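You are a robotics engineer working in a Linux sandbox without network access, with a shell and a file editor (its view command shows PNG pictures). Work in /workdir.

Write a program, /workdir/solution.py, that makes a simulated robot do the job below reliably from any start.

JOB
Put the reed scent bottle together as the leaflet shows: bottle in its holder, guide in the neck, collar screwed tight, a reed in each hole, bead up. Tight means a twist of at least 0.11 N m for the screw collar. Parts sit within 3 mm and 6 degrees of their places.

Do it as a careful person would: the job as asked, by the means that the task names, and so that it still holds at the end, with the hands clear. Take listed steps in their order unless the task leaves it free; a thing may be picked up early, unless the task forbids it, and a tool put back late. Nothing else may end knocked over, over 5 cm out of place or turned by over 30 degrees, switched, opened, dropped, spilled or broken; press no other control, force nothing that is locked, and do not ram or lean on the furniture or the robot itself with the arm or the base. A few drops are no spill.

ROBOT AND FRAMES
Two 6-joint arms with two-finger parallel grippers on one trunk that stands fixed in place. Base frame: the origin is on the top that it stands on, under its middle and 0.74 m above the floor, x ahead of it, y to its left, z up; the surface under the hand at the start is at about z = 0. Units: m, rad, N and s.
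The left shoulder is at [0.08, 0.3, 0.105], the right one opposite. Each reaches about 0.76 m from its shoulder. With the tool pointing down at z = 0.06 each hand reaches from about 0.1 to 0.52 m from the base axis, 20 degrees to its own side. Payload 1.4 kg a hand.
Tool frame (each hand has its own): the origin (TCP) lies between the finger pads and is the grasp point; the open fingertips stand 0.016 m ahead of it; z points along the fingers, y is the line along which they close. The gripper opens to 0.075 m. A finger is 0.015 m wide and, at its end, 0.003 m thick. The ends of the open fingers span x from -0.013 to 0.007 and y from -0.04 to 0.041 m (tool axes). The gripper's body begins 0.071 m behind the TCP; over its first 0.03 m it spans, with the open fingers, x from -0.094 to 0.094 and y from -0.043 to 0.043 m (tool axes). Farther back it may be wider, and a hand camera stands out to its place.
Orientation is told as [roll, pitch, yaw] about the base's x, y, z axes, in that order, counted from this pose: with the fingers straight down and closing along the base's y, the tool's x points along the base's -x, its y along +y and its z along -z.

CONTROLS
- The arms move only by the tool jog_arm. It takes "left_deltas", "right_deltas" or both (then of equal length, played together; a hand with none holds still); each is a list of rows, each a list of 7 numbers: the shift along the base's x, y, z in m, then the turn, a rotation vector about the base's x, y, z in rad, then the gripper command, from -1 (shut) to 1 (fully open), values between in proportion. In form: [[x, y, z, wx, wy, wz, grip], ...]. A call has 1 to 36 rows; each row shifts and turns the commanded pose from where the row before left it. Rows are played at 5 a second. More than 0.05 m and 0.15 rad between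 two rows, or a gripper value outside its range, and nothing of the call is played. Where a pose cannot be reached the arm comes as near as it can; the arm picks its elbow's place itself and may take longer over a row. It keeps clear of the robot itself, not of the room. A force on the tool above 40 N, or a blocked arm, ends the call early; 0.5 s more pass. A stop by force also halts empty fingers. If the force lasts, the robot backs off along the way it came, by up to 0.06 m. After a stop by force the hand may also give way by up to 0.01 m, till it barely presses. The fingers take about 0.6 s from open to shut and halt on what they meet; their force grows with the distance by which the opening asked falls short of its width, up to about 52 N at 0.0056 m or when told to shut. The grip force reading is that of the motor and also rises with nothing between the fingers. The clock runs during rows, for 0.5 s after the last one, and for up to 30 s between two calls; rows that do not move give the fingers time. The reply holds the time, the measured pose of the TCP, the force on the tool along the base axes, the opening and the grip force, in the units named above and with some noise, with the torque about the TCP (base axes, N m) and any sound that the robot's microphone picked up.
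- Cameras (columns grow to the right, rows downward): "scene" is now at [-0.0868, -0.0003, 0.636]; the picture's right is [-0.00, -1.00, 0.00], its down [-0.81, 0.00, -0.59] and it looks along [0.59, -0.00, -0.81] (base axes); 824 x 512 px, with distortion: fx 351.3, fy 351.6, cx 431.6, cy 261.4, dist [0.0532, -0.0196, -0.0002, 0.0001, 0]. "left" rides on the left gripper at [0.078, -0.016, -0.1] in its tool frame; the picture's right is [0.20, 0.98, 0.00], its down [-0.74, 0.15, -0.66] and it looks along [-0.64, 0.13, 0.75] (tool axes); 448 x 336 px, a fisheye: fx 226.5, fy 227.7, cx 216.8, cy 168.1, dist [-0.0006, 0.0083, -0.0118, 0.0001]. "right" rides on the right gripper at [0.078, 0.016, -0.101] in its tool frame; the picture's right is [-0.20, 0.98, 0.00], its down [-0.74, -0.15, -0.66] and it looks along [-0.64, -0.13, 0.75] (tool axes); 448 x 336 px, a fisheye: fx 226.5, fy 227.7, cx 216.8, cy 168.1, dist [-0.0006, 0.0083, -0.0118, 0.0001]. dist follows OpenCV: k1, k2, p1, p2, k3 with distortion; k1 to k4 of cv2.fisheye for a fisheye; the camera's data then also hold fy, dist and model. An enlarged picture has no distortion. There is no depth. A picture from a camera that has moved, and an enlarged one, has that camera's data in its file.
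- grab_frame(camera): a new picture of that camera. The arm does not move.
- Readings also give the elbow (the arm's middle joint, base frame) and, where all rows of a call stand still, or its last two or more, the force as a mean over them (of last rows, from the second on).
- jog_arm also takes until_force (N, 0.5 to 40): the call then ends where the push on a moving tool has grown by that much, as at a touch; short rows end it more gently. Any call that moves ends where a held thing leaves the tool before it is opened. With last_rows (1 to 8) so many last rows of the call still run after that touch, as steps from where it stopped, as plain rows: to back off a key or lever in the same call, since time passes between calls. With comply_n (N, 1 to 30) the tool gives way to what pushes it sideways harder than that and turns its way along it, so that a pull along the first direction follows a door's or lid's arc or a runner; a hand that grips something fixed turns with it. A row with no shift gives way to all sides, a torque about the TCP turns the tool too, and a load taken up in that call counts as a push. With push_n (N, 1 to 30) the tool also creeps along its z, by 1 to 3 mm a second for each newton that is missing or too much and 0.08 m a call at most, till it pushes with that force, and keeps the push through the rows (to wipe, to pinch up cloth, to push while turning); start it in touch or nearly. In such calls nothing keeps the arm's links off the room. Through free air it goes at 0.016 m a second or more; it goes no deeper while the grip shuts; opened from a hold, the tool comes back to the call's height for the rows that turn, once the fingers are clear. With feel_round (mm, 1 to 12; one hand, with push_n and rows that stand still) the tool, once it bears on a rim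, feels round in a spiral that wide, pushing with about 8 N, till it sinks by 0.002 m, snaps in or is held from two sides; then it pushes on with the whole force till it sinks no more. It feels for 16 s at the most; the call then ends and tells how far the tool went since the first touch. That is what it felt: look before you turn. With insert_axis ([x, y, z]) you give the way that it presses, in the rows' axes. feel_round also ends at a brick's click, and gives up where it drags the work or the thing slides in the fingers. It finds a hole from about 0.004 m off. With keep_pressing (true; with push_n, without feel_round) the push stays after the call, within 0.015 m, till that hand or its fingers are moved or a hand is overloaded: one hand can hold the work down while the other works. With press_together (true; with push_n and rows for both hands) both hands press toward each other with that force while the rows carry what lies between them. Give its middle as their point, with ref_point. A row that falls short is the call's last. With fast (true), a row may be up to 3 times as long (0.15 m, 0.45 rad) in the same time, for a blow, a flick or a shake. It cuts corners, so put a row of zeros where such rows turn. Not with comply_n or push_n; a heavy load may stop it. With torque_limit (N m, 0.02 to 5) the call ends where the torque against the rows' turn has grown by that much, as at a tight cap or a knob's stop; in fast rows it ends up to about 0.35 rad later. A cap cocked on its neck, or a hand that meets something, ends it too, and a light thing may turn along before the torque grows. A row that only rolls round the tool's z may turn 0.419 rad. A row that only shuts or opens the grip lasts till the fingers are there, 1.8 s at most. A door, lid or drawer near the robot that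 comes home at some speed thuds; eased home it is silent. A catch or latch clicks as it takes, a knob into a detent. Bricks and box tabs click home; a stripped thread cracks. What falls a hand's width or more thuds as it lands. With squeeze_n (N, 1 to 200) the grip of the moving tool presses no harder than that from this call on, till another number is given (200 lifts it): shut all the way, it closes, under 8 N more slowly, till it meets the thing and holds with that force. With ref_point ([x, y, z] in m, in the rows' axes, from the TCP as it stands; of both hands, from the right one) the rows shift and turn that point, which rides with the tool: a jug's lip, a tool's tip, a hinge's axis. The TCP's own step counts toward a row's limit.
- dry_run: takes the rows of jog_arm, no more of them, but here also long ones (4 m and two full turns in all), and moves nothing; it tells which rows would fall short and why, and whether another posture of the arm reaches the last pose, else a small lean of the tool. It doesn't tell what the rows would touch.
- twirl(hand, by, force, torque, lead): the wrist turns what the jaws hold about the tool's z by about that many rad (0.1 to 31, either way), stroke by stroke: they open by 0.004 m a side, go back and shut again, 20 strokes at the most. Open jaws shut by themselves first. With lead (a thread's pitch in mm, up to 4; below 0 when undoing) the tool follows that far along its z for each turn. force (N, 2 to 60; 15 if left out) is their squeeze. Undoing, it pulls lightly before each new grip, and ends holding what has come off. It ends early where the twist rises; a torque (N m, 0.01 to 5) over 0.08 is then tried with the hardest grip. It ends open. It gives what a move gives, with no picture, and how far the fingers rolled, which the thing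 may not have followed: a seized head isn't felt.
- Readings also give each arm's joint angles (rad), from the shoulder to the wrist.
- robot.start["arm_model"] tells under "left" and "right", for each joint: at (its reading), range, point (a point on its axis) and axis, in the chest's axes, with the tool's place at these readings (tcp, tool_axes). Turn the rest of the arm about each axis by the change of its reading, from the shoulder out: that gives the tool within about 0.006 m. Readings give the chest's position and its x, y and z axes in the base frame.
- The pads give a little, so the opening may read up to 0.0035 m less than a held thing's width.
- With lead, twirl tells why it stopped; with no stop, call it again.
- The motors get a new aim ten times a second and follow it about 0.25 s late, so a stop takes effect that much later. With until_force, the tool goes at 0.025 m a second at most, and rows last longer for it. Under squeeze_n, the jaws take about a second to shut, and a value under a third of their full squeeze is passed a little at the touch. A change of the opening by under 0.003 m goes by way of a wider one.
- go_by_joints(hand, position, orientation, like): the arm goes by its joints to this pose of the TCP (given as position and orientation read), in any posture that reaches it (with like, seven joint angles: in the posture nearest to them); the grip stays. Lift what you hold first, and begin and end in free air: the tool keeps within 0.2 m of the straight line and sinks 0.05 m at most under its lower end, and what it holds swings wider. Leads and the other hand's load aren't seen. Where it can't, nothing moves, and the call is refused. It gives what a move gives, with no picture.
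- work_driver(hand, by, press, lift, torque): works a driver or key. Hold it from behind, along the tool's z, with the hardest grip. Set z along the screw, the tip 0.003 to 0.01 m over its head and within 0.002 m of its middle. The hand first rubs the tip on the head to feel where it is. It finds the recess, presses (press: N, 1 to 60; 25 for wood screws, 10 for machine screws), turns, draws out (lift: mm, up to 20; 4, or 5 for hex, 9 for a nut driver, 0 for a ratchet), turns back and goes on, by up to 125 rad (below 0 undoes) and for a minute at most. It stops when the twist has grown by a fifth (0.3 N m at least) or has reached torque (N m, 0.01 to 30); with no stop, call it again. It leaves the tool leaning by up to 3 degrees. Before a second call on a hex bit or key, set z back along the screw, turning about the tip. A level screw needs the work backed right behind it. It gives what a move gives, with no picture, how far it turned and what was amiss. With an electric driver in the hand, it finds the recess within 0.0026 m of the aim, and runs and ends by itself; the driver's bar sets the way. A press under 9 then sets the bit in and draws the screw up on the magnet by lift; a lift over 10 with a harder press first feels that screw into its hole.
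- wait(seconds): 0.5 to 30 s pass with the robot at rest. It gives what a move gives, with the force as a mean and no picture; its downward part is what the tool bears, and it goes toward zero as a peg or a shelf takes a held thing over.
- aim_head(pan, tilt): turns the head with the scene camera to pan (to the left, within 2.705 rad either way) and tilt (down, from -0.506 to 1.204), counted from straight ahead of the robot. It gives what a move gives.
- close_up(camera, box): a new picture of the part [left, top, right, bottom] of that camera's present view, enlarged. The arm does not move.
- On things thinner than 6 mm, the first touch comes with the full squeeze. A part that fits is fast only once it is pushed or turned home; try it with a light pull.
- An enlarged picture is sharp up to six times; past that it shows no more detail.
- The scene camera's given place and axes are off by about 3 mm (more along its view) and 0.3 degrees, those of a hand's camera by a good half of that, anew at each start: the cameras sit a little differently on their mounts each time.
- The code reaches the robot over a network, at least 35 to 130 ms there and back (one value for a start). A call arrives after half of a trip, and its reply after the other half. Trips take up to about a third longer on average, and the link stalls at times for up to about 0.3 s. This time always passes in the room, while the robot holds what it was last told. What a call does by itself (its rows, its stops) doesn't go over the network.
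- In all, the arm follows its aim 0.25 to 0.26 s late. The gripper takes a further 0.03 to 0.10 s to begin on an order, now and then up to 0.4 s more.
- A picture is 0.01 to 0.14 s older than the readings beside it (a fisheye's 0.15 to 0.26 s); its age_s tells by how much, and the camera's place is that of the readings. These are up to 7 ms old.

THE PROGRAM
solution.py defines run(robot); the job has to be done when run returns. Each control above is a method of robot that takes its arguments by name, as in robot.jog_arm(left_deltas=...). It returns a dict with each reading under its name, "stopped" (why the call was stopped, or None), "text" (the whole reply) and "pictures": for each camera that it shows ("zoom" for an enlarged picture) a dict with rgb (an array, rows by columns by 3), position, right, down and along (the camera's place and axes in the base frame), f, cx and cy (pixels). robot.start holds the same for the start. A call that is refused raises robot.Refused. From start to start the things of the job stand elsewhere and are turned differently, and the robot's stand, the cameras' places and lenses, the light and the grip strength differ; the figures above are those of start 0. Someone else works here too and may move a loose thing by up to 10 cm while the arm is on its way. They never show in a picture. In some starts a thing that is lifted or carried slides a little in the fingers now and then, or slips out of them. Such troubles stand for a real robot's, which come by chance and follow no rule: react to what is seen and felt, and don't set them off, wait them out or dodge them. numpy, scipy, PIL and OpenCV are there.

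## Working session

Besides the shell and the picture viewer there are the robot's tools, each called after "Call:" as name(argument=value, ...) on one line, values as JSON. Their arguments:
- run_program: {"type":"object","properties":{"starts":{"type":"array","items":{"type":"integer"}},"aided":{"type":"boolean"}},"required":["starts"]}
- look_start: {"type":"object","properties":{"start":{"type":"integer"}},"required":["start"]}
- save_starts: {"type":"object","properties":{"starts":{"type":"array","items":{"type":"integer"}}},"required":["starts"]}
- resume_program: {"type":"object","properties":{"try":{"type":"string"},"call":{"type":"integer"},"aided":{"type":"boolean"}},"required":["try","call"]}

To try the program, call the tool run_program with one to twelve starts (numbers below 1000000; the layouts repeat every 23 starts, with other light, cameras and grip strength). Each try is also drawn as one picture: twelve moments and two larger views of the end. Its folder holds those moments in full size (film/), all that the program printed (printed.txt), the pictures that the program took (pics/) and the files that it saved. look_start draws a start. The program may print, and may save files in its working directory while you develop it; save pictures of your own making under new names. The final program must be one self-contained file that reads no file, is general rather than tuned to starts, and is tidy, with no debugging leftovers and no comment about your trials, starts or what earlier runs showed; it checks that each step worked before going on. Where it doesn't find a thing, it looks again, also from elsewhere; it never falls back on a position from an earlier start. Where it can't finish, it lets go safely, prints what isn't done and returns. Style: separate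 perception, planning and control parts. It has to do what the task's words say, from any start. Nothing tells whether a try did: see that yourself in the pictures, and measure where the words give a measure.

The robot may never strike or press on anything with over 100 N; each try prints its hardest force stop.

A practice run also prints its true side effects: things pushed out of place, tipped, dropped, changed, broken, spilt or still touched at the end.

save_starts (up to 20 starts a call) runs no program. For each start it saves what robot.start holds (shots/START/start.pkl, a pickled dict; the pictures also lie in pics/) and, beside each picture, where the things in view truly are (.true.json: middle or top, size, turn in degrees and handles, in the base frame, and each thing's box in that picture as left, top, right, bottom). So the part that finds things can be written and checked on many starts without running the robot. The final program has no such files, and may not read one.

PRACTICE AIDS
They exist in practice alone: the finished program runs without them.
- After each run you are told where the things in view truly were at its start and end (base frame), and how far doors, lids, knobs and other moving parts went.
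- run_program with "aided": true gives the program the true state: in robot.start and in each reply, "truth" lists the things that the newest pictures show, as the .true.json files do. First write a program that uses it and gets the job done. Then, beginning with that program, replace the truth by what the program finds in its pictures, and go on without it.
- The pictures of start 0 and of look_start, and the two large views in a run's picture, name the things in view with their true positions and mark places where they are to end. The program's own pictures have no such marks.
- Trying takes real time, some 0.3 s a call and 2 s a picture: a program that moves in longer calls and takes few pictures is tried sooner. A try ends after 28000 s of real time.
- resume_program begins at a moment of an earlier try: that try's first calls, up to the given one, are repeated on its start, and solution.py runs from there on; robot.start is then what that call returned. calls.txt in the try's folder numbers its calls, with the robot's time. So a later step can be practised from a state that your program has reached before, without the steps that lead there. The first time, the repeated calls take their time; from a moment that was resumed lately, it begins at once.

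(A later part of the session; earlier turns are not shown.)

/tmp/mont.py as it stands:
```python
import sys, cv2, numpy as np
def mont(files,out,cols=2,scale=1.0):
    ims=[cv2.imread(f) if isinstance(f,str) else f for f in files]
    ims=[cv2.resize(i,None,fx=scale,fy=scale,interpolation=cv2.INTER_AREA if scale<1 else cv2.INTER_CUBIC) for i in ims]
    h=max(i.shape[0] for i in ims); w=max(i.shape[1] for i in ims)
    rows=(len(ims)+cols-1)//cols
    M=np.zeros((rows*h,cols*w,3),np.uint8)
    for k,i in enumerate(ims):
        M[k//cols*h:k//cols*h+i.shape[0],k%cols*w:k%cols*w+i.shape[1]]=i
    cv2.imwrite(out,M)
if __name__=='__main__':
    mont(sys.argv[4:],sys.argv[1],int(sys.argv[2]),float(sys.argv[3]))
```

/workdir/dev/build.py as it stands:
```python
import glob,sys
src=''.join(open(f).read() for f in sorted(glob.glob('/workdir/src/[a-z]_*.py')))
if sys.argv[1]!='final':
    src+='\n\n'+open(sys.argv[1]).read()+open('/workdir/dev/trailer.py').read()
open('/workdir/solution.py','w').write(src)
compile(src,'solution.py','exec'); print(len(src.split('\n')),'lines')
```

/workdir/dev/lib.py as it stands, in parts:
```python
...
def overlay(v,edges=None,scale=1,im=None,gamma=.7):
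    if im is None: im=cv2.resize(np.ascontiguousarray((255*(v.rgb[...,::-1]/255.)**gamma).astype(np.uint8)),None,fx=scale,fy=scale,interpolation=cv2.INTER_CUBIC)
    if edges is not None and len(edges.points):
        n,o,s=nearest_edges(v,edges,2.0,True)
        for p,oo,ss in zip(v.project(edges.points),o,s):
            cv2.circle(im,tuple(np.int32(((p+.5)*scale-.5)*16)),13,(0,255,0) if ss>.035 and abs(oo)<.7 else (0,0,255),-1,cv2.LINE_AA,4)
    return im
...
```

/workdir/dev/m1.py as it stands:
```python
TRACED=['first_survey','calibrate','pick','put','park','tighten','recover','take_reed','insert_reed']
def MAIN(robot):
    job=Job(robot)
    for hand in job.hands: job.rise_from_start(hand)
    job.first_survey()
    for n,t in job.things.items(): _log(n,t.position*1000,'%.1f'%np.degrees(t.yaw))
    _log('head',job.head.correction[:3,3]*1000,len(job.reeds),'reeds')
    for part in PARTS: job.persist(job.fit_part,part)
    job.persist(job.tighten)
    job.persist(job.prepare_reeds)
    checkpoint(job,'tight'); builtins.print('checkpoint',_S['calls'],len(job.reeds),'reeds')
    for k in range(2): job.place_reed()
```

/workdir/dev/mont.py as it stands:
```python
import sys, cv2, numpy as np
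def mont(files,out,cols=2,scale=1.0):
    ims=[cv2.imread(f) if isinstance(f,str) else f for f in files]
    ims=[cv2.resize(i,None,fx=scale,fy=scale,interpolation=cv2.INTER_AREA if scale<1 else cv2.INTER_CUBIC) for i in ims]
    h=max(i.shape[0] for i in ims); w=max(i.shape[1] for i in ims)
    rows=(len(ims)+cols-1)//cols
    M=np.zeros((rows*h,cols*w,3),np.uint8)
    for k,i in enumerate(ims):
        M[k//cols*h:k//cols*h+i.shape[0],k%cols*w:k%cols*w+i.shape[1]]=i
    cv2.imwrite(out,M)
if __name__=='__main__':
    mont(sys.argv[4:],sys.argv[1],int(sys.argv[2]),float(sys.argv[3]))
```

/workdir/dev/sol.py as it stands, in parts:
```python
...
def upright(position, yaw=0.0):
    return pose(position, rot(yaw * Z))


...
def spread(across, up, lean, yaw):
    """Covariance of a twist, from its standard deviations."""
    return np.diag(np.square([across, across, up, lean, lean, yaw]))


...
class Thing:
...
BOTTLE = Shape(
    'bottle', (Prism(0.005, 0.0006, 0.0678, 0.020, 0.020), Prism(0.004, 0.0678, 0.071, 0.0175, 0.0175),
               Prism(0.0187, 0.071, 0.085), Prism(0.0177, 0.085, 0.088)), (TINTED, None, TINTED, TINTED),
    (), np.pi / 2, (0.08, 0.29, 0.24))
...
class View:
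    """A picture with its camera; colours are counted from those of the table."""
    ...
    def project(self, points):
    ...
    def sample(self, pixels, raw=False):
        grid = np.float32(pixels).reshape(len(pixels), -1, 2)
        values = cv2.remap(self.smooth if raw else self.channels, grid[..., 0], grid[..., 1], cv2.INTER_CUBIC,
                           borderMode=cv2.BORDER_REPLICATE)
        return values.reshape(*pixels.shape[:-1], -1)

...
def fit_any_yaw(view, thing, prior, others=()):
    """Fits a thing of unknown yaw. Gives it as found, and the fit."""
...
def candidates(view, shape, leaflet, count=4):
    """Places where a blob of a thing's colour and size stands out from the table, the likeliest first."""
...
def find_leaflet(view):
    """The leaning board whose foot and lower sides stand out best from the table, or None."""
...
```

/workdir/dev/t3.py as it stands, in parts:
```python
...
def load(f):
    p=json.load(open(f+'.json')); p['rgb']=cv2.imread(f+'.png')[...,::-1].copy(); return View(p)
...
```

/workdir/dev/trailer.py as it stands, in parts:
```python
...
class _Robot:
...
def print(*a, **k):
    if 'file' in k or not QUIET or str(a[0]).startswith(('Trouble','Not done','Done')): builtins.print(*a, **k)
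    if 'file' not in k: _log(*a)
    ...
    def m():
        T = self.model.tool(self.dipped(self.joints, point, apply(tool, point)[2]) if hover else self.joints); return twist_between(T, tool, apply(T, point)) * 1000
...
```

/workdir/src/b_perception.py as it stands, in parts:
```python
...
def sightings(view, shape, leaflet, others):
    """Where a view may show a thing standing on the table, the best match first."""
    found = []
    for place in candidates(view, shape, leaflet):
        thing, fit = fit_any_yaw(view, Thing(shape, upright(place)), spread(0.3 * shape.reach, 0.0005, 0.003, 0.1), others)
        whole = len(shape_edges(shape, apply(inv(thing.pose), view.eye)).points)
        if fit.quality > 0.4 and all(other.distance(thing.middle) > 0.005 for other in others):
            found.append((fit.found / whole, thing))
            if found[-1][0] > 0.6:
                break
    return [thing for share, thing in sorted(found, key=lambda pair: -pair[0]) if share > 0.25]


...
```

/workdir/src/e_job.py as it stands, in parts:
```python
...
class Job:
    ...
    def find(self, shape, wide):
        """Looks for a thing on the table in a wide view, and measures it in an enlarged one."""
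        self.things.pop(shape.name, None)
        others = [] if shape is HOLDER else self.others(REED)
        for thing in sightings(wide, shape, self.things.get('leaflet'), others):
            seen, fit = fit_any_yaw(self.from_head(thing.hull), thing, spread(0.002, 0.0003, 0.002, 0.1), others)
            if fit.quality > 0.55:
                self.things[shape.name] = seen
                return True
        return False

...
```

Call:
run_program(starts=[0,1,3,6,8,9,14,19], aided=true)

```text
start 0: the program ran to its end; ended at 36 s after 17 calls; force stops 0; side effects: none; picture: runs/019_start0/film.png
truly, at the start (base frame, m): diffuser bottle middle [0.229, 0.178, 0.044], turned -113.0 degrees; reed guide middle [0.339, 0.388, 0.011], turned 103.0 degrees; diffuser reed middle [0.319, -0.163, 0.089], turned -80.0 degrees; diffuser reed middle [0.325, -0.196, 0.089], turned -80.0 degrees; diffuser reed middle [0.334, -0.228, 0.089], turned -65.0 degrees; diffuser reed middle [0.336, -0.263, 0.089], turned -80.0 degrees; diffuser reed middle [0.342, -0.297, 0.089], turned -80.0 degrees; screw collar middle [0.292, 0.271, 0.01], turned 110.0 degrees; reed rack middle [0.332, -0.229, 0.022], turned -80.0 degrees; leaflet middle [0.591, 0.157, 0.133], turned -77.0 degrees; bottle holder middle [0.35, 0.02, 0.016], turned -90.0 degrees
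truly, at the end (base frame, m): diffuser bottle middle [0.229, 0.178, 0.044], turned -113.0 degrees; reed guide middle [0.339, 0.388, 0.011], turned 103.0 degrees; diffuser reed middle [0.319, -0.163, 0.089], turned -80.0 degrees; diffuser reed middle [0.325, -0.196, 0.089], turned -80.0 degrees; diffuser reed middle [0.334, -0.228, 0.089], turned -65.0 degrees; diffuser reed middle [0.336, -0.263, 0.089], turned -80.0 degrees; diffuser reed middle [0.342, -0.297, 0.089], turned -80.0 degrees; screw collar middle [0.292, 0.271, 0.01], turned 110.0 degrees; reed rack middle [0.332, -0.229, 0.022], turned -80.0 degrees
Traceback (most recent call last):
  File "solution.py", line 2150, in run
    try: MAIN(robot)
         ~~~~^^^^^^^
  File "solution.py", line 2058, in MAIN
    for part in PARTS: job.persist(job.fit_part,part)
                       ~~~~~~~~~~~^^^^^^^^^^^^^^^^^^^
  File "solution.py", line 2028, in persist
    return step(*arguments)
  File "solution.py", line 1716, in fit_part
    hand, tilt, take_yaw, put_yaw, stop = self.plan_transfer(part)
                                          ~~~~~~~~~~~~~~~~~~^^^^^^
  File "solution.py", line 1623, in plan_transfer
    takes = self.grips(part, source.pose, (0, 0.05), [part.shape] + self.assembled * (source.position[2] > 0.005))
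                                                                    ~~~~~~~~~~~~~~~^~~~~~~~~~~~~~~~~~~~~~~~~~~~~~
TypeError: can't multiply sequence by non-int of type 'numpy.bool'

start 1: the program ran to its end; ended at 31 s after 17 calls; force stops 0; side effects: none; picture: runs/019_start1/film.png
truly, at the start (base frame, m): diffuser bottle middle [0.231, 0.047, 0.044], turned -166.0 degrees; reed guide middle [0.144, -0.116, 0.011], turned 161.0 degrees; diffuser reed middle [0.213, -0.319, 0.089], turned -55.0 degrees; diffuser reed middle [0.233, -0.347, 0.089], turned -55.0 degrees; diffuser reed middle [0.252, -0.375, 0.089], turned -55.0 degrees; diffuser reed middle [0.272, -0.403, 0.089], turned -55.0 degrees; diffuser reed middle [0.291, -0.431, 0.089], turned -55.0 degrees; screw collar middle [0.24, 0.18, 0.01], turned 15.0 degrees; reed rack middle [0.253, -0.373, 0.022], turned -55.0 degrees; leaflet middle [0.516, -0.096, 0.133], turned -81.0 degrees
truly, at the end (base frame, m): diffuser bottle middle [0.231, 0.047, 0.044], turned -166.0 degrees; reed guide middle [0.144, -0.116, 0.011], turned 161.0 degrees; diffuser reed middle [0.213, -0.319, 0.089], turned -55.0 degrees; diffuser reed middle [0.233, -0.347, 0.089], turned -55.0 degrees; diffuser reed middle [0.252, -0.375, 0.089], turned -55.0 degrees; diffuser reed middle [0.272, -0.403, 0.089], turned -55.0 degrees; diffuser reed middle [0.291, -0.431, 0.089], turned -55.0 degrees; screw collar middle [0.24, 0.18, 0.01], turned 15.0 degrees; reed rack middle [0.253, -0.373, 0.022], turned -55.0 degrees; bottle holder middle [0.3, -0.18, 0.016], turned -90.0 degrees
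Traceback (most recent call last):
  File "solution.py", line 2150, in run
    try: MAIN(robot)
         ~~~~^^^^^^^
  File "solution.py", line 2058, in MAIN
    for part in PARTS: job.persist(job.fit_part,part)
                       ~~~~~~~~~~~^^^^^^^^^^^^^^^^^^^
  File "solution.py", line 2028, in persist
    return step(*arguments)
  File "solution.py", line 1716, in fit_part
    hand, tilt, take_yaw, put_yaw, stop = self.plan_transfer(part)
                                          ~~~~~~~~~~~~~~~~~~^^^^^^
  File "solution.py", line 1623, in plan_transfer
    takes = self.grips(part, source.pose, (0, 0.05), [part.shape] + self.assembled * (source.position[2] > 0.005))
                                                                    ~~~~~~~~~~~~~~~^~~~~~~~~~~~~~~~~~~~~~~~~~~~~~
TypeError: can't multiply sequence by non-int of type 'numpy.bool'

start 3: the program ran to its end; ended at 32 s after 17 calls; force stops 0; side effects: none; picture: runs/019_start3/film.png
truly, at the start (base frame, m): diffuser bottle middle [0.126, -0.015, 0.044], turned 75.0 degrees; reed guide middle [0.081, -0.085, 0.011], turned -20.0 degrees; diffuser reed middle [0.168, -0.278, 0.089], turned -38.0 degrees; diffuser reed middle [0.184, -0.307, 0.089], turned -61.0 degrees; diffuser reed middle [0.201, -0.335, 0.089], turned -61.0 degrees; diffuser reed middle [0.217, -0.366, 0.089], turned -61.0 degrees; diffuser reed middle [0.235, -0.396, 0.089], turned -60.0 degrees; screw collar middle [0.196, 0.129, 0.01], turned 146.0 degrees; reed rack middle [0.201, -0.335, 0.022], turned -61.0 degrees; bottle holder middle [0.25, -0.13, 0.016], turned -90.0 degrees; leaflet middle [0.452, -0.06, 0.133], turned -82.0 degrees
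truly, at the end (base frame, m): diffuser bottle middle [0.126, -0.015, 0.044], turned 75.0 degrees; reed guide middle [0.081, -0.085, 0.011], turned -20.0 degrees; diffuser reed middle [0.168, -0.278, 0.089], turned -38.0 degrees; diffuser reed middle [0.184, -0.307, 0.089], turned -61.0 degrees; diffuser reed middle [0.201, -0.335, 0.089], turned -61.0 degrees; diffuser reed middle [0.217, -0.366, 0.089], turned -61.0 degrees; diffuser reed middle [0.235, -0.396, 0.089], turned -60.0 degrees; screw collar middle [0.196, 0.129, 0.01], turned 146.0 degrees; reed rack middle [0.201, -0.335, 0.022], turned -61.0 degrees
Traceback (most recent call last):
  File "solution.py", line 2150, in run
    try: MAIN(robot)
         ~~~~^^^^^^^
  File "solution.py", line 2058, in MAIN
    for part in PARTS: job.persist(job.fit_part,part)
                       ~~~~~~~~~~~^^^^^^^^^^^^^^^^^^^
  File "solution.py", line 2028, in persist
    return step(*arguments)
  File "solution.py", line 1716, in fit_part
    hand, tilt, take_yaw, put_yaw, stop = self.plan_transfer(part)
                                          ~~~~~~~~~~~~~~~~~~^^^^^^
  File "solution.py", line 1623, in plan_transfer
    takes = self.grips(part, source.pose, (0, 0.05), [part.shape] + self.assembled * (source.position[2] > 0.005))
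                                                                    ~~~~~~~~~~~~~~~^~~~~~~~~~~~~~~~~~~~~~~~~~~~~~
TypeError: can't multiply sequence by non-int of type 'numpy.bool'

start 6: the program ran to its end; ended at 47 s after 25 calls; force stops 0; side effects: none; picture: runs/019_start6/film.png
truly, at the start (base frame, m): diffuser bottle middle [0.363, 0.27, 0.044], turned -159.0 degrees; reed guide middle [0.205, -0.091, 0.011], turned -79.0 degrees; diffuser reed middle [0.387, -0.194, 0.089], turned -119.0 degrees; diffuser reed middle [0.371, -0.224, 0.089], turned -119.0 degrees; diffuser reed middle [0.354, -0.254, 0.089], turned -119.0 degrees; diffuser reed middle [0.34, -0.286, 0.089], turned -99.0 degrees; diffuser reed middle [0.321, -0.313, 0.089], turned -119.0 degrees; screw collar middle [0.473, 0.006, 0.01], turned -35.0 degrees; reed rack middle [0.356, -0.254, 0.022], turned -119.0 degrees; bottle holder middle [0.35, -0.08, 0.016], turned -90.0 degrees; leaflet middle [0.631, -0.056, 0.133], turned -86.0 degrees
truly, at the end (base frame, m): diffuser bottle middle [0.363, 0.27, 0.044], turned -159.0 degrees; reed guide middle [0.205, -0.091, 0.011], turned -79.0 degrees; diffuser reed middle [0.387, -0.194, 0.089], turned -119.0 degrees; diffuser reed middle [0.371, -0.224, 0.089], turned -119.0 degrees; diffuser reed middle [0.354, -0.254, 0.089], turned -119.0 degrees; diffuser reed middle [0.34, -0.286, 0.089], turned -99.0 degrees; diffuser reed middle [0.321, -0.313, 0.089], turned -119.0 degrees; screw collar middle [0.473, 0.006, 0.01], turned -35.0 degrees; reed rack middle [0.356, -0.254, 0.022], turned -119.0 degrees
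Traceback (most recent call last):
  File "solution.py", line 2150, in run
    try: MAIN(robot)
         ~~~~^^^^^^^
  File "solution.py", line 2058, in MAIN
    for part in PARTS: job.persist(job.fit_part,part)
                       ~~~~~~~~~~~^^^^^^^^^^^^^^^^^^^
  File "solution.py", line 2028, in persist
    return step(*arguments)
  File "solution.py", line 1716, in fit_part
    hand, tilt, take_yaw, put_yaw, stop = self.plan_transfer(part)
                                          ~~~~~~~~~~~~~~~~~~^^^^^^
  File "solution.py", line 1623, in plan_transfer
    takes = self.grips(part, source.pose, (0, 0.05), [part.shape] + self.assembled * (source.position[2] > 0.005))
                                                                    ~~~~~~~~~~~~~~~^~~~~~~~~~~~~~~~~~~~~~~~~~~~~~
TypeError: can't multiply sequence by non-int of type 'numpy.bool'

start 8: the program ran to its end; ended at 33 s after 17 calls; force stops 0; side effects: none; picture: runs/019_start8/film.png
truly, at the start (base frame, m): diffuser bottle middle [0.201, -0.2, 0.044], turned -12.0 degrees; reed guide middle [0.283, 0.093, 0.011], turned -124.0 degrees; diffuser reed middle [0.382, -0.236, 0.089], turned -87.0 degrees; diffuser reed middle [0.384, -0.273, 0.089], turned -82.0 degrees; diffuser reed middle [0.388, -0.307, 0.089], turned -82.0 degrees; diffuser reed middle [0.393, -0.34, 0.089], turned -82.0 degrees; diffuser reed middle [0.397, -0.373, 0.089], turned -82.0 degrees; screw collar middle [0.39, 0.111, 0.01], turned 149.0 degrees; reed rack middle [0.391, -0.306, 0.022], turned -82.0 degrees; bottle holder middle [0.35, -0.13, 0.016], turned -90.0 degrees
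truly, at the end (base frame, m): diffuser bottle middle [0.201, -0.2, 0.044], turned -12.0 degrees; reed guide middle [0.283, 0.093, 0.011], turned -124.0 degrees; diffuser reed middle [0.382, -0.236, 0.089], turned -87.0 degrees; diffuser reed middle [0.384, -0.273, 0.089], turned -82.0 degrees; diffuser reed middle [0.388, -0.307, 0.089], turned -82.0 degrees; diffuser reed middle [0.393, -0.34, 0.089], turned -82.0 degrees; diffuser reed middle [0.397, -0.373, 0.089], turned -82.0 degrees; screw collar middle [0.39, 0.111, 0.01], turned 149.0 degrees; reed rack middle [0.391, -0.306, 0.022], turned -82.0 degrees
Traceback (most recent call last):
  File "solution.py", line 2150, in run
    try: MAIN(robot)
         ~~~~^^^^^^^
  File "solution.py", line 2058, in MAIN
    for part in PARTS: job.persist(job.fit_part,part)
                       ~~~~~~~~~~~^^^^^^^^^^^^^^^^^^^
  File "solution.py", line 2028, in persist
    return step(*arguments)
  File "solution.py", line 1716, in fit_part
    hand, tilt, take_yaw, put_yaw, stop = self.plan_transfer(part)
                                          ~~~~~~~~~~~~~~~~~~^^^^^^
  File "solution.py", line 1623, in plan_transfer
    takes = self.grips(part, source.pose, (0, 0.05), [part.shape] + self.assembled * (source.position[2] > 0.005))
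                                                                    ~~~~~~~~~~~~~~~^~~~~~~~~~~~~~~~~~~~~~~~~~~~~~
TypeError: can't multiply sequence by non-int of type 'numpy.bool'

start 9: the program ran to its end; ended at 32 s after 17 calls; force stops 0; side effects: none; picture: runs/019_start9/film.png
truly, at the start (base frame, m): diffuser bottle middle [0.211, 0.35, 0.044], turned 8.0 degrees; reed guide middle [0.168, -0.023, 0.011], turned -3.0 degrees; diffuser reed middle [0.321, -0.067, 0.089], turned -119.0 degrees; diffuser reed middle [0.304, -0.097, 0.089], turned -119.0 degrees; diffuser reed middle [0.288, -0.126, 0.089], turned -119.0 degrees; diffuser reed middle [0.271, -0.156, 0.089], turned -119.0 degrees; diffuser reed middle [0.254, -0.186, 0.089], turned -119.0 degrees; screw collar middle [0.171, 0.164, 0.01], turned 146.0 degrees; reed rack middle [0.289, -0.127, 0.022], turned -119.0 degrees; bottle holder middle [0.3, 0.07, 0.016], turned -90.0 degrees; leaflet middle [0.504, 0.009, 0.133], turned -92.0 degrees
truly, at the end (base frame, m): diffuser bottle middle [0.211, 0.35, 0.044], turned 8.0 degrees; reed guide middle [0.168, -0.023, 0.011], turned -3.0 degrees; diffuser reed middle [0.321, -0.067, 0.089], turned -119.0 degrees; diffuser reed middle [0.304, -0.097, 0.089], turned -119.0 degrees; diffuser reed middle [0.288, -0.126, 0.089], turned -119.0 degrees; diffuser reed middle [0.271, -0.156, 0.089], turned -119.0 degrees; diffuser reed middle [0.254, -0.186, 0.089], turned -119.0 degrees; screw collar middle [0.171, 0.164, 0.01], turned 146.0 degrees
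Traceback (most recent call last):
  File "solution.py", line 2150, in run
    try: MAIN(robot)
         ~~~~^^^^^^^
  File "solution.py", line 2058, in MAIN
    for part in PARTS: job.persist(job.fit_part,part)
                       ~~~~~~~~~~~^^^^^^^^^^^^^^^^^^^
  File "solution.py", line 2028, in persist
    return step(*arguments)
  File "solution.py", line 1716, in fit_part
    hand, tilt, take_yaw, put_yaw, stop = self.plan_transfer(part)
                                          ~~~~~~~~~~~~~~~~~~^^^^^^
  File "solution.py", line 1623, in plan_transfer
    takes = self.grips(part, source.pose, (0, 0.05), [part.shape] + self.assembled * (source.position[2] > 0.005))
                                                                    ~~~~~~~~~~~~~~~^~~~~~~~~~~~~~~~~~~~~~~~~~~~~~
TypeError: can't multiply sequence by non-int of type 'numpy.bool'

start 14: the program ran to its end; ended at 32 s after 17 calls; force stops 0; side effects: none; picture: runs/019_start14/film.png
truly, at the start (base frame, m): diffuser bottle middle [0.126, -0.086, 0.044], turned -180.0 degrees; reed guide middle [0.411, -0.175, 0.011], turned 114.0 degrees; diffuser reed middle [0.281, -0.293, 0.089], turned -83.0 degrees; diffuser reed middle [0.286, -0.327, 0.089], turned -87.0 degrees; diffuser reed middle [0.288, -0.359, 0.089], turned -83.0 degrees; diffuser reed middle [0.293, -0.393, 0.089], turned -83.0 degrees; diffuser reed middle [0.297, -0.427, 0.089], turned -83.0 degrees; screw collar middle [0.111, 0.016, 0.01], turned 152.0 degrees; reed rack middle [0.29, -0.359, 0.022], turned -83.0 degrees; leaflet middle [0.561, -0.081, 0.133], turned -90.0 degrees; bottle holder middle [0.3, -0.13, 0.016], turned -90.0 degrees
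truly, at the end (base frame, m): diffuser bottle middle [0.126, -0.086, 0.044], turned -180.0 degrees; reed guide middle [0.411, -0.175, 0.011], turned 114.0 degrees; diffuser reed middle [0.281, -0.293, 0.089], turned -83.0 degrees; diffuser reed middle [0.286, -0.327, 0.089], turned -87.0 degrees; diffuser reed middle [0.288, -0.359, 0.089], turned -83.0 degrees; diffuser reed middle [0.293, -0.393, 0.089], turned -83.0 degrees; diffuser reed middle [0.297, -0.427, 0.089], turned -83.0 degrees; screw collar middle [0.111, 0.016, 0.01], turned 152.0 degrees; reed rack middle [0.29, -0.359, 0.022], turned -83.0 degrees
Traceback (most recent call last):
  File "solution.py", line 2150, in run
    try: MAIN(robot)
         ~~~~^^^^^^^
  File "solution.py", line 2058, in MAIN
    for part in PARTS: job.persist(job.fit_part,part)
                       ~~~~~~~~~~~^^^^^^^^^^^^^^^^^^^
  File "solution.py", line 2028, in persist
    return step(*arguments)
  File "solution.py", line 1716, in fit_part
    hand, tilt, take_yaw, put_yaw, stop = self.plan_transfer(part)
                                          ~~~~~~~~~~~~~~~~~~^^^^^^
  File "solution.py", line 1623, in plan_transfer
    takes = self.grips(part, source.pose, (0, 0.05), [part.shape] + self.assembled * (source.position[2] > 0.005))
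                                                                    ~~~~~~~~~~~~~~~^~~~~~~~~~~~~~~~~~~~~~~~~~~~~~
TypeError: can't multiply sequence by non-int of type 'numpy.bool'

start 19: the program ran to its end; ended at 77 s after 34 calls; force stops 0; side effects: none; picture: runs/019_start19/film.png
truly, at the start (base frame, m): diffuser bottle middle [0.221, 0.086, 0.044], turned -118.0 degrees; reed guide middle [0.187, 0.192, 0.011], turned 21.0 degrees; diffuser reed middle [0.214, -0.245, 0.027], turned -89.0 degrees; diffuser reed middle [0.214, -0.279, 0.027], turned -92.0 degrees; diffuser reed middle [0.213, -0.313, 0.027], turned 95.0 degrees; diffuser reed middle [0.213, -0.347, 0.027], turned -92.0 degrees; diffuser reed middle [0.212, -0.38, 0.027], turned -89.0 degrees; screw collar middle [0.121, 0.013, 0.01], turned -39.0 degrees; leaflet middle [0.484, -0.117, 0.133], turned -81.0 degrees; reed rack middle [0.146, -0.312, 0.03], turned -91.0 degrees; bottle holder middle [0.25, -0.08, 0.016], turned -90.0 degrees
truly, at the end (base frame, m): diffuser bottle middle [0.221, 0.086, 0.044], turned -118.0 degrees; reed guide middle [0.187, 0.192, 0.011], turned 21.0 degrees; diffuser reed middle [0.214, -0.245, 0.027], turned -89.0 degrees; diffuser reed middle [0.214, -0.279, 0.027], turned -92.0 degrees; diffuser reed middle [0.213, -0.313, 0.027], turned 95.0 degrees; diffuser reed middle [0.213, -0.347, 0.027], turned -92.0 degrees; diffuser reed middle [0.212, -0.38, 0.027], turned -89.0 degrees; screw collar middle [0.121, 0.013, 0.01], turned -39.0 degrees; reed rack middle [0.146, -0.312, 0.03], turned -91.0 degrees
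Traceback (most recent call last):
  File "solution.py", line 2150, in run
    try: MAIN(robot)
         ~~~~^^^^^^^
  File "solution.py", line 2055, in MAIN
    job.first_survey()
    ~~~~~~~~~~~~~~~~^^
  File "solution.py", line 2123, in g
    _log(name, *[getattr(getattr(x, 'shape', None), 'name', getattr(x, 'side', '')) for x in a]); return f(self, *a, **k)
                                                                                                         ~^^^^^^^^^^^^^^^
  File "solution.py", line 1433, in first_survey
    self.survey([RACK, BOTTLE, GUIDE, COLLAR])
    ~~~~~~~~~~~^^^^^^^^^^^^^^^^^^^^^^^^^^^^^^^
  File "solution.py", line 1415, in survey
    raise Trouble(f'the {shapes[0].name} is not to be seen')
<run_path>.Trouble: the rack is not to be seen
```

```bash
cd /workdir; sed -i 's/\[part.shape\] + self.assembled \* (source.position\[2\] > 0.005))/[part.shape] + self.assembled * bool(source.position[2] > 0.005))/' src/e_job.py; python3 - <<'EOF'
import json,glob
for i in list(range(27))+[28,29,31]:
    th=json.load(open(f'/workdir/shots/{i}/pics/000_scene.true.json'))['things']
    r=[t for t in th if t['name']=='diffuser reed']; k=[t for t in th if t['name']=='reed rack']
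    zs=[t['centre'][2] for t in r]
    if any(abs(z-.089)>.002 for z in zs) or i==19: print(i,zs,k)
EOF
ls runs/019_start19 runs/019_start19/pics | head -40; cat runs/019_start6/log.txt | cut -c1-150; python3 -c "
import cv2
a=cv2.imread('/workdir/shots/19/pics/000_scene.png'); import glob
f=sorted(glob.glob('/workdir/runs/019_start19/pics/*scene*.png')); b=cv2.imread(f[0]); print(f)
import numpy as np
cv2.imwrite('/tmp/m.png',np.hstack([cv2.resize(x[200:480,480:824],None,fx=1.6,fy=1.6) for x in (a,b)]))"
```

```text
19 [0.027, 0.027, 0.027, 0.027, 0.027] [{'name': 'reed rack', 'centre': [0.146, -0.312, 0.03], 'size': [0.18, 0.06, 0.044], 'yaw': -91.0, 'tilt': 90, 'foot_top_z': [0.0, 0.06], 'box': [545, 284, 616, 332]}]
runs/019_start19:
calls.txt
dbg
film
film.png
log.txt
moves.txt
pics
printed.txt
solution.py

runs/019_start19/pics:
000_left.json
000_left.png
000_right.json
000_right.png
000_scene.json
000_scene.png
008_scene.json
008_scene.png
009_scene.json
009_scene.png
010_zoom.json
010_zoom.png
011_zoom.json
011_zoom.png
012_scene.json
012_scene.png
013_zoom.json
013_zoom.png
014_zoom.json
014_zoom.png
015_zoom.json
015_zoom.png
017_zoom.json
017_zoom.png
018_zoom.json
018_zoom.png
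020_scene.json
020_scene.png
[4 15s] first_survey
[8 16s]   fit 001_holder_fit_any_yaw q 1.00 n 112 [  0.2   0.3  -0.4  -1.4   1.4 132.4] sd [0.2 0.1 0.3 1.7 1.4 1.5]
[8 16s]   fit 002_holder_fit_any_yaw q 1.00 n 112 [ 0.2  0.3 -0.4 -1.4  1.3  1.5] sd [0.2 0.1 0.3 1.7 1.4 1.5]
[9 16s]   fit 003_holder_level_head q 1.00 n 112 [ 0.6 -0.2 -0.9 -1.5 -0.6  0.4] sd [0.3 0.1 0.5 2.1 1.6 1.4]
[11 16s]   fit 004_rack_fit_any_yaw q 0.86 n 77 [   0.1    0.1    0.1   -0.2   -0.3 -129.6] sd [0.2 0.2 0.3 1.9 1.7 2.1]
[11 16s]   fit 005_rack_fit_any_yaw q 0.87 n 78 [ 0.1  0.1  0.1 -0.3 -0.3  1.4] sd [0.2 0.2 0.3 1.9 1.7 2.1]
[12 16s]   fit 006_guide_fit_any_yaw q 1.00 n 234 [  -0.4    0.2   -0.1   -0.5    0.3 -121.6] sd [0.1 0.1 0.3 1.8 1.9 3.8]
[12 16s]   fit 007_guide_fit_any_yaw q 1.00 n 234 [-0.4  0.2 -0.1 -0.5  0.3 17.8] sd [0.1 0.1 0.3 1.8 1.9 3.8]
[13 16s]   fit 008_collar_fit_any_yaw q 0.96 n 182 [-0.5  0.1  0.1 -1.  -1.3 -5.9] sd [ 0.3  0.   0.3  1.7  1.6 99.2]
[16 32s]   fit 009_bottle_fit_any_yaw q 0.81 n 92 [  -1.1    0.4   -0.1   -0.1   -1.1 -103.3] sd [0.2 0.1 0.3 1.6 1.8 3.2]
[16 32s]   fit 010_bottle_fit_any_yaw q 0.82 n 93 [-1.1  0.4 -0.1  0.  -1.1 27. ] sd [0.2 0.1 0.3 1.6 1.8 3.2]
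[18 36s] park left
[18 36s] park right
[19 36s] leaflet [544. -66.   0.] 2.3
[19 36s] holder [352.8 -84.2  -0. ] 179.7
[19 36s] rack [ 357.7 -258.5    0.3] 60.8
[19 36s] guide [207.9 -94.   -0.1] 28.7
[19 36s] collar [476.1   1.3   0.1] -0.3
[19 36s] bottle [367.8 268.7  -0.2] 21.4
[19 36s] head [0.  0.  1.4] 5 reeds
[23 43s]   fit 011_bottle_fit_any_yaw q 0.82 n 93 [  -1.2    0.3   -0.1    0.3   -0.7 -106.8] sd [0.2 0.1 0.3 1.6 1.8 3.2]
[23 43s]   fit 012_bottle_fit_any_yaw q 0.82 n 93 [-1.2  0.3 -0.1  0.4 -0.7 23.7] sd [0.2 0.1 0.3 1.6 1.8 3.2]
[25 47s] park left
[25 47s] park right
[25 47s] end; wall 114 s, of it in calls 71 s
['/workdir/runs/019_start19/pics/000_scene.png', '/workdir/runs/019_start19/pics/008_scene.png', '/workdir/runs/019_start19/pics/009_scene.png', '/workdir/runs/019_start19/pics/012_scene.png', '/workdir/runs/019_start19/pics/020_scene.png', '/workdir/runs/019_start19/pics/022_scene.png', '/workdir/runs/019_start19/pics/029_scene.png', '/workdir/runs/019_start19/pics/035_scene.png', '/workdir/runs/019_start19/pics/037_scene.png', '/workdir/runs/019_start19/pics/039_scene.png']
```

View /tmp/m.png

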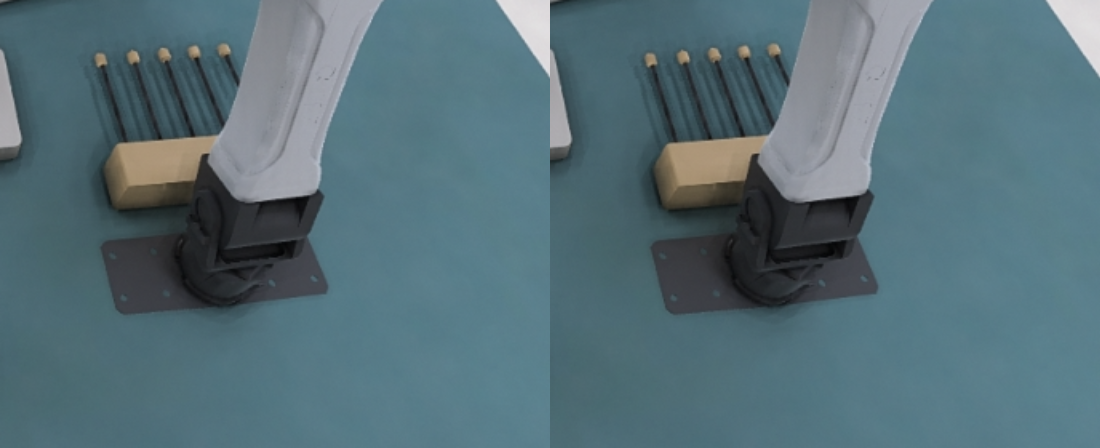

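```bash
cd /workdir/dev; cat >> lib.py <<'EOF'
def load_pic(f):
    j=json.load(open(f[:-4]+'.json')); j['rgb']=cv2.imread(f)[...,::-1]; return j
EOF
cat > t24.py <<'EOF'
from lib import *
v=View(load_pic('/workdir/runs/019_start6/pics/009_scene.png')); L=find_leaflet(v)
print(L.position,L.yaw)
for sh in (BOTTLE,):
    c=candidates(v,sh,L); print(np.array(c))
    for place in c:
        thing,fit=fit_any_yaw(v,Thing(sh,upright(place)),spread(0.3*sh.reach,0.0005,0.003,0.1),[]); print(thing.position,fit.quality,fit.found)
p=v.project(np.array([.367,.269,.04])); print(p, v.sample(p[None,None]))
im=overlay(v,None,1)
cv2.polylines(im,[cv2.convexHull(np.int32(v.project(L.hull)))],True,(0,0,255))
cv2.imwrite('/tmp/m.png',im)
EOF
python3 t24.py
```

```text
[ 0.54 -0.07  0.  ] 0.04000000000000059
[[ 0.37  0.27  0.  ]
 [ 0.31  0.24  0.  ]
 [ 0.42 -0.37  0.  ]
 [ 0.45 -0.3   0.  ]]
[ 0.37  0.27 -0.  ] 0.2631578947368421 30
[0.37 0.27 0.  ] 0.30701754385964913 35
[ 0.43 -0.37 -0.  ] 0.2109375 27
[ 0.45 -0.29 -0.  ] 0.09482758620689655 11
[286.27 227.02] [[[0.08 0.34 0.28 0.26]]]
```

View /tmp/m.png

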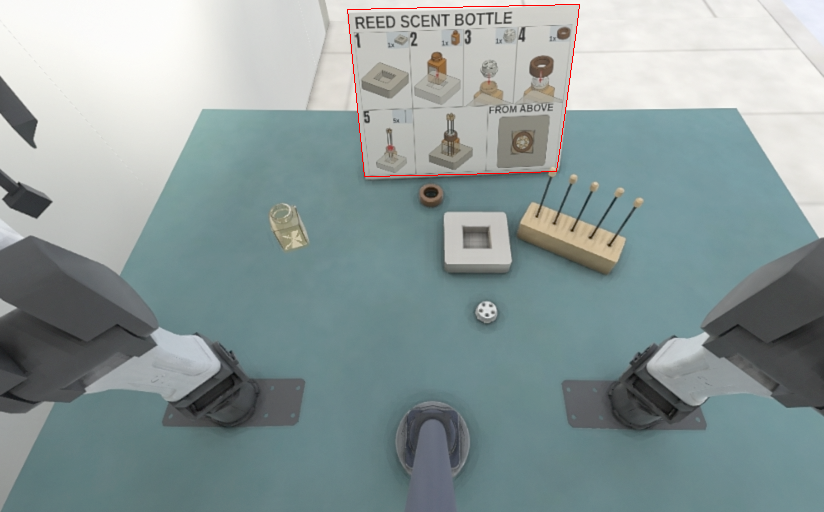

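```bash
cd /workdir; python3 - <<'EOF'
p='src/b_perception.py'; s=open(p).read()
def rep(a,b,n=1):
    global s
    assert s.count(a)>=1,a
    s=s.replace(a,b)
rep("if fit.quality > 0.4 and all(other","if fit.quality > 0.15 and all(other")
rep("if share > 0.25]","if share > 0.12]")
open(p,'w').write(s)
p='src/e_job.py'; s=open(p).read()
rep("thing, spread(0.002, 0.0003, 0.002, 0.1), others)","thing, spread(0.003, 0.0003, 0.002, 0.1), others)")
open(p,'w').write(s)
EOF
python3 dev/build.py dev/m1.py
```

```text
2163 lines
```

Call:
run_program(starts=[0,6], aided=true)

```text
start 0: the program ran to its end; ended at 536 s after 281 calls; force stops 0; side effects: none; picture: runs/020_start0/film.png
truly, at the start (base frame, m): diffuser bottle middle [0.229, 0.178, 0.044], turned -113.0 degrees; reed guide middle [0.339, 0.388, 0.011], turned 103.0 degrees; diffuser reed middle [0.319, -0.163, 0.089], turned -80.0 degrees; diffuser reed middle [0.325, -0.196, 0.089], turned -80.0 degrees; diffuser reed middle [0.334, -0.228, 0.089], turned -65.0 degrees; diffuser reed middle [0.336, -0.263, 0.089], turned -80.0 degrees; diffuser reed middle [0.342, -0.297, 0.089], turned -80.0 degrees; screw collar middle [0.292, 0.271, 0.01], turned 110.0 degrees; reed rack middle [0.332, -0.229, 0.022], turned -80.0 degrees; leaflet middle [0.591, 0.157, 0.133], turned -77.0 degrees; bottle holder middle [0.35, 0.02, 0.016], turned -90.0 degrees
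truly, at the end (base frame, m): diffuser bottle middle [0.35, 0.02, 0.056], turned -91.0 degrees; reed guide middle [0.35, 0.02, 0.102], turned 43.0 degrees; diffuser reed middle [0.319, -0.163, 0.089], turned -80.0 degrees; diffuser reed middle [0.325, -0.196, 0.089], turned -80.0 degrees; diffuser reed middle [0.334, -0.228, 0.089], turned -65.0 degrees; diffuser reed middle [0.353, 0.03, 0.099], turned -40.0 degrees; diffuser reed middle [0.36, 0.021, 0.099], turned -31.0 degrees; screw collar middle [0.35, 0.02, 0.098], turned 79.0 degrees; bottle holder middle [0.35, 0.02, 0.016], turned -90.0 degrees; leaflet middle [0.591, 0.157, 0.133], turned -77.0 degrees; reed rack middle [0.332, -0.229, 0.022], turned -80.0 degrees
Trouble: the left camera does not show the bottle where it was.
checkpoint 176 5 reeds

start 6: the program ran to its end; ended at 500 s after 253 calls; force stops 0; side effects: none; picture: runs/020_start6/film.png
truly, at the start (base frame, m): diffuser bottle middle [0.363, 0.27, 0.044], turned -159.0 degrees; reed guide middle [0.205, -0.091, 0.011], turned -79.0 degrees; diffuser reed middle [0.387, -0.194, 0.089], turned -119.0 degrees; diffuser reed middle [0.371, -0.224, 0.089], turned -119.0 degrees; diffuser reed middle [0.354, -0.254, 0.089], turned -119.0 degrees; diffuser reed middle [0.34, -0.286, 0.089], turned -99.0 degrees; diffuser reed middle [0.321, -0.313, 0.089], turned -119.0 degrees; screw collar middle [0.473, 0.006, 0.01], turned -35.0 degrees; reed rack middle [0.356, -0.254, 0.022], turned -119.0 degrees; bottle holder middle [0.35, -0.08, 0.016], turned -90.0 degrees; leaflet middle [0.631, -0.056, 0.133], turned -86.0 degrees
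truly, at the end (base frame, m): diffuser bottle middle [0.35, -0.08, 0.056], turned 88.0 degrees; reed guide middle [0.35, -0.08, 0.102], turned -106.0 degrees; diffuser reed middle [0.387, -0.194, 0.089], turned -119.0 degrees; diffuser reed middle [0.371, -0.224, 0.089], turned -119.0 degrees; diffuser reed middle [0.354, -0.254, 0.089], turned -119.0 degrees; diffuser reed middle [0.36, -0.08, 0.099], turned -101.0 degrees; diffuser reed middle [0.354, -0.091, 0.099], turned -123.0 degrees; screw collar middle [0.35, -0.08, 0.098], turned -23.0 degrees; bottle holder middle [0.35, -0.08, 0.016], turned -90.0 degrees; reed rack middle [0.356, -0.254, 0.022], turned -119.0 degrees; leaflet middle [0.631, -0.056, 0.133], turned -86.0 degrees
checkpoint 157 5 reeds
```

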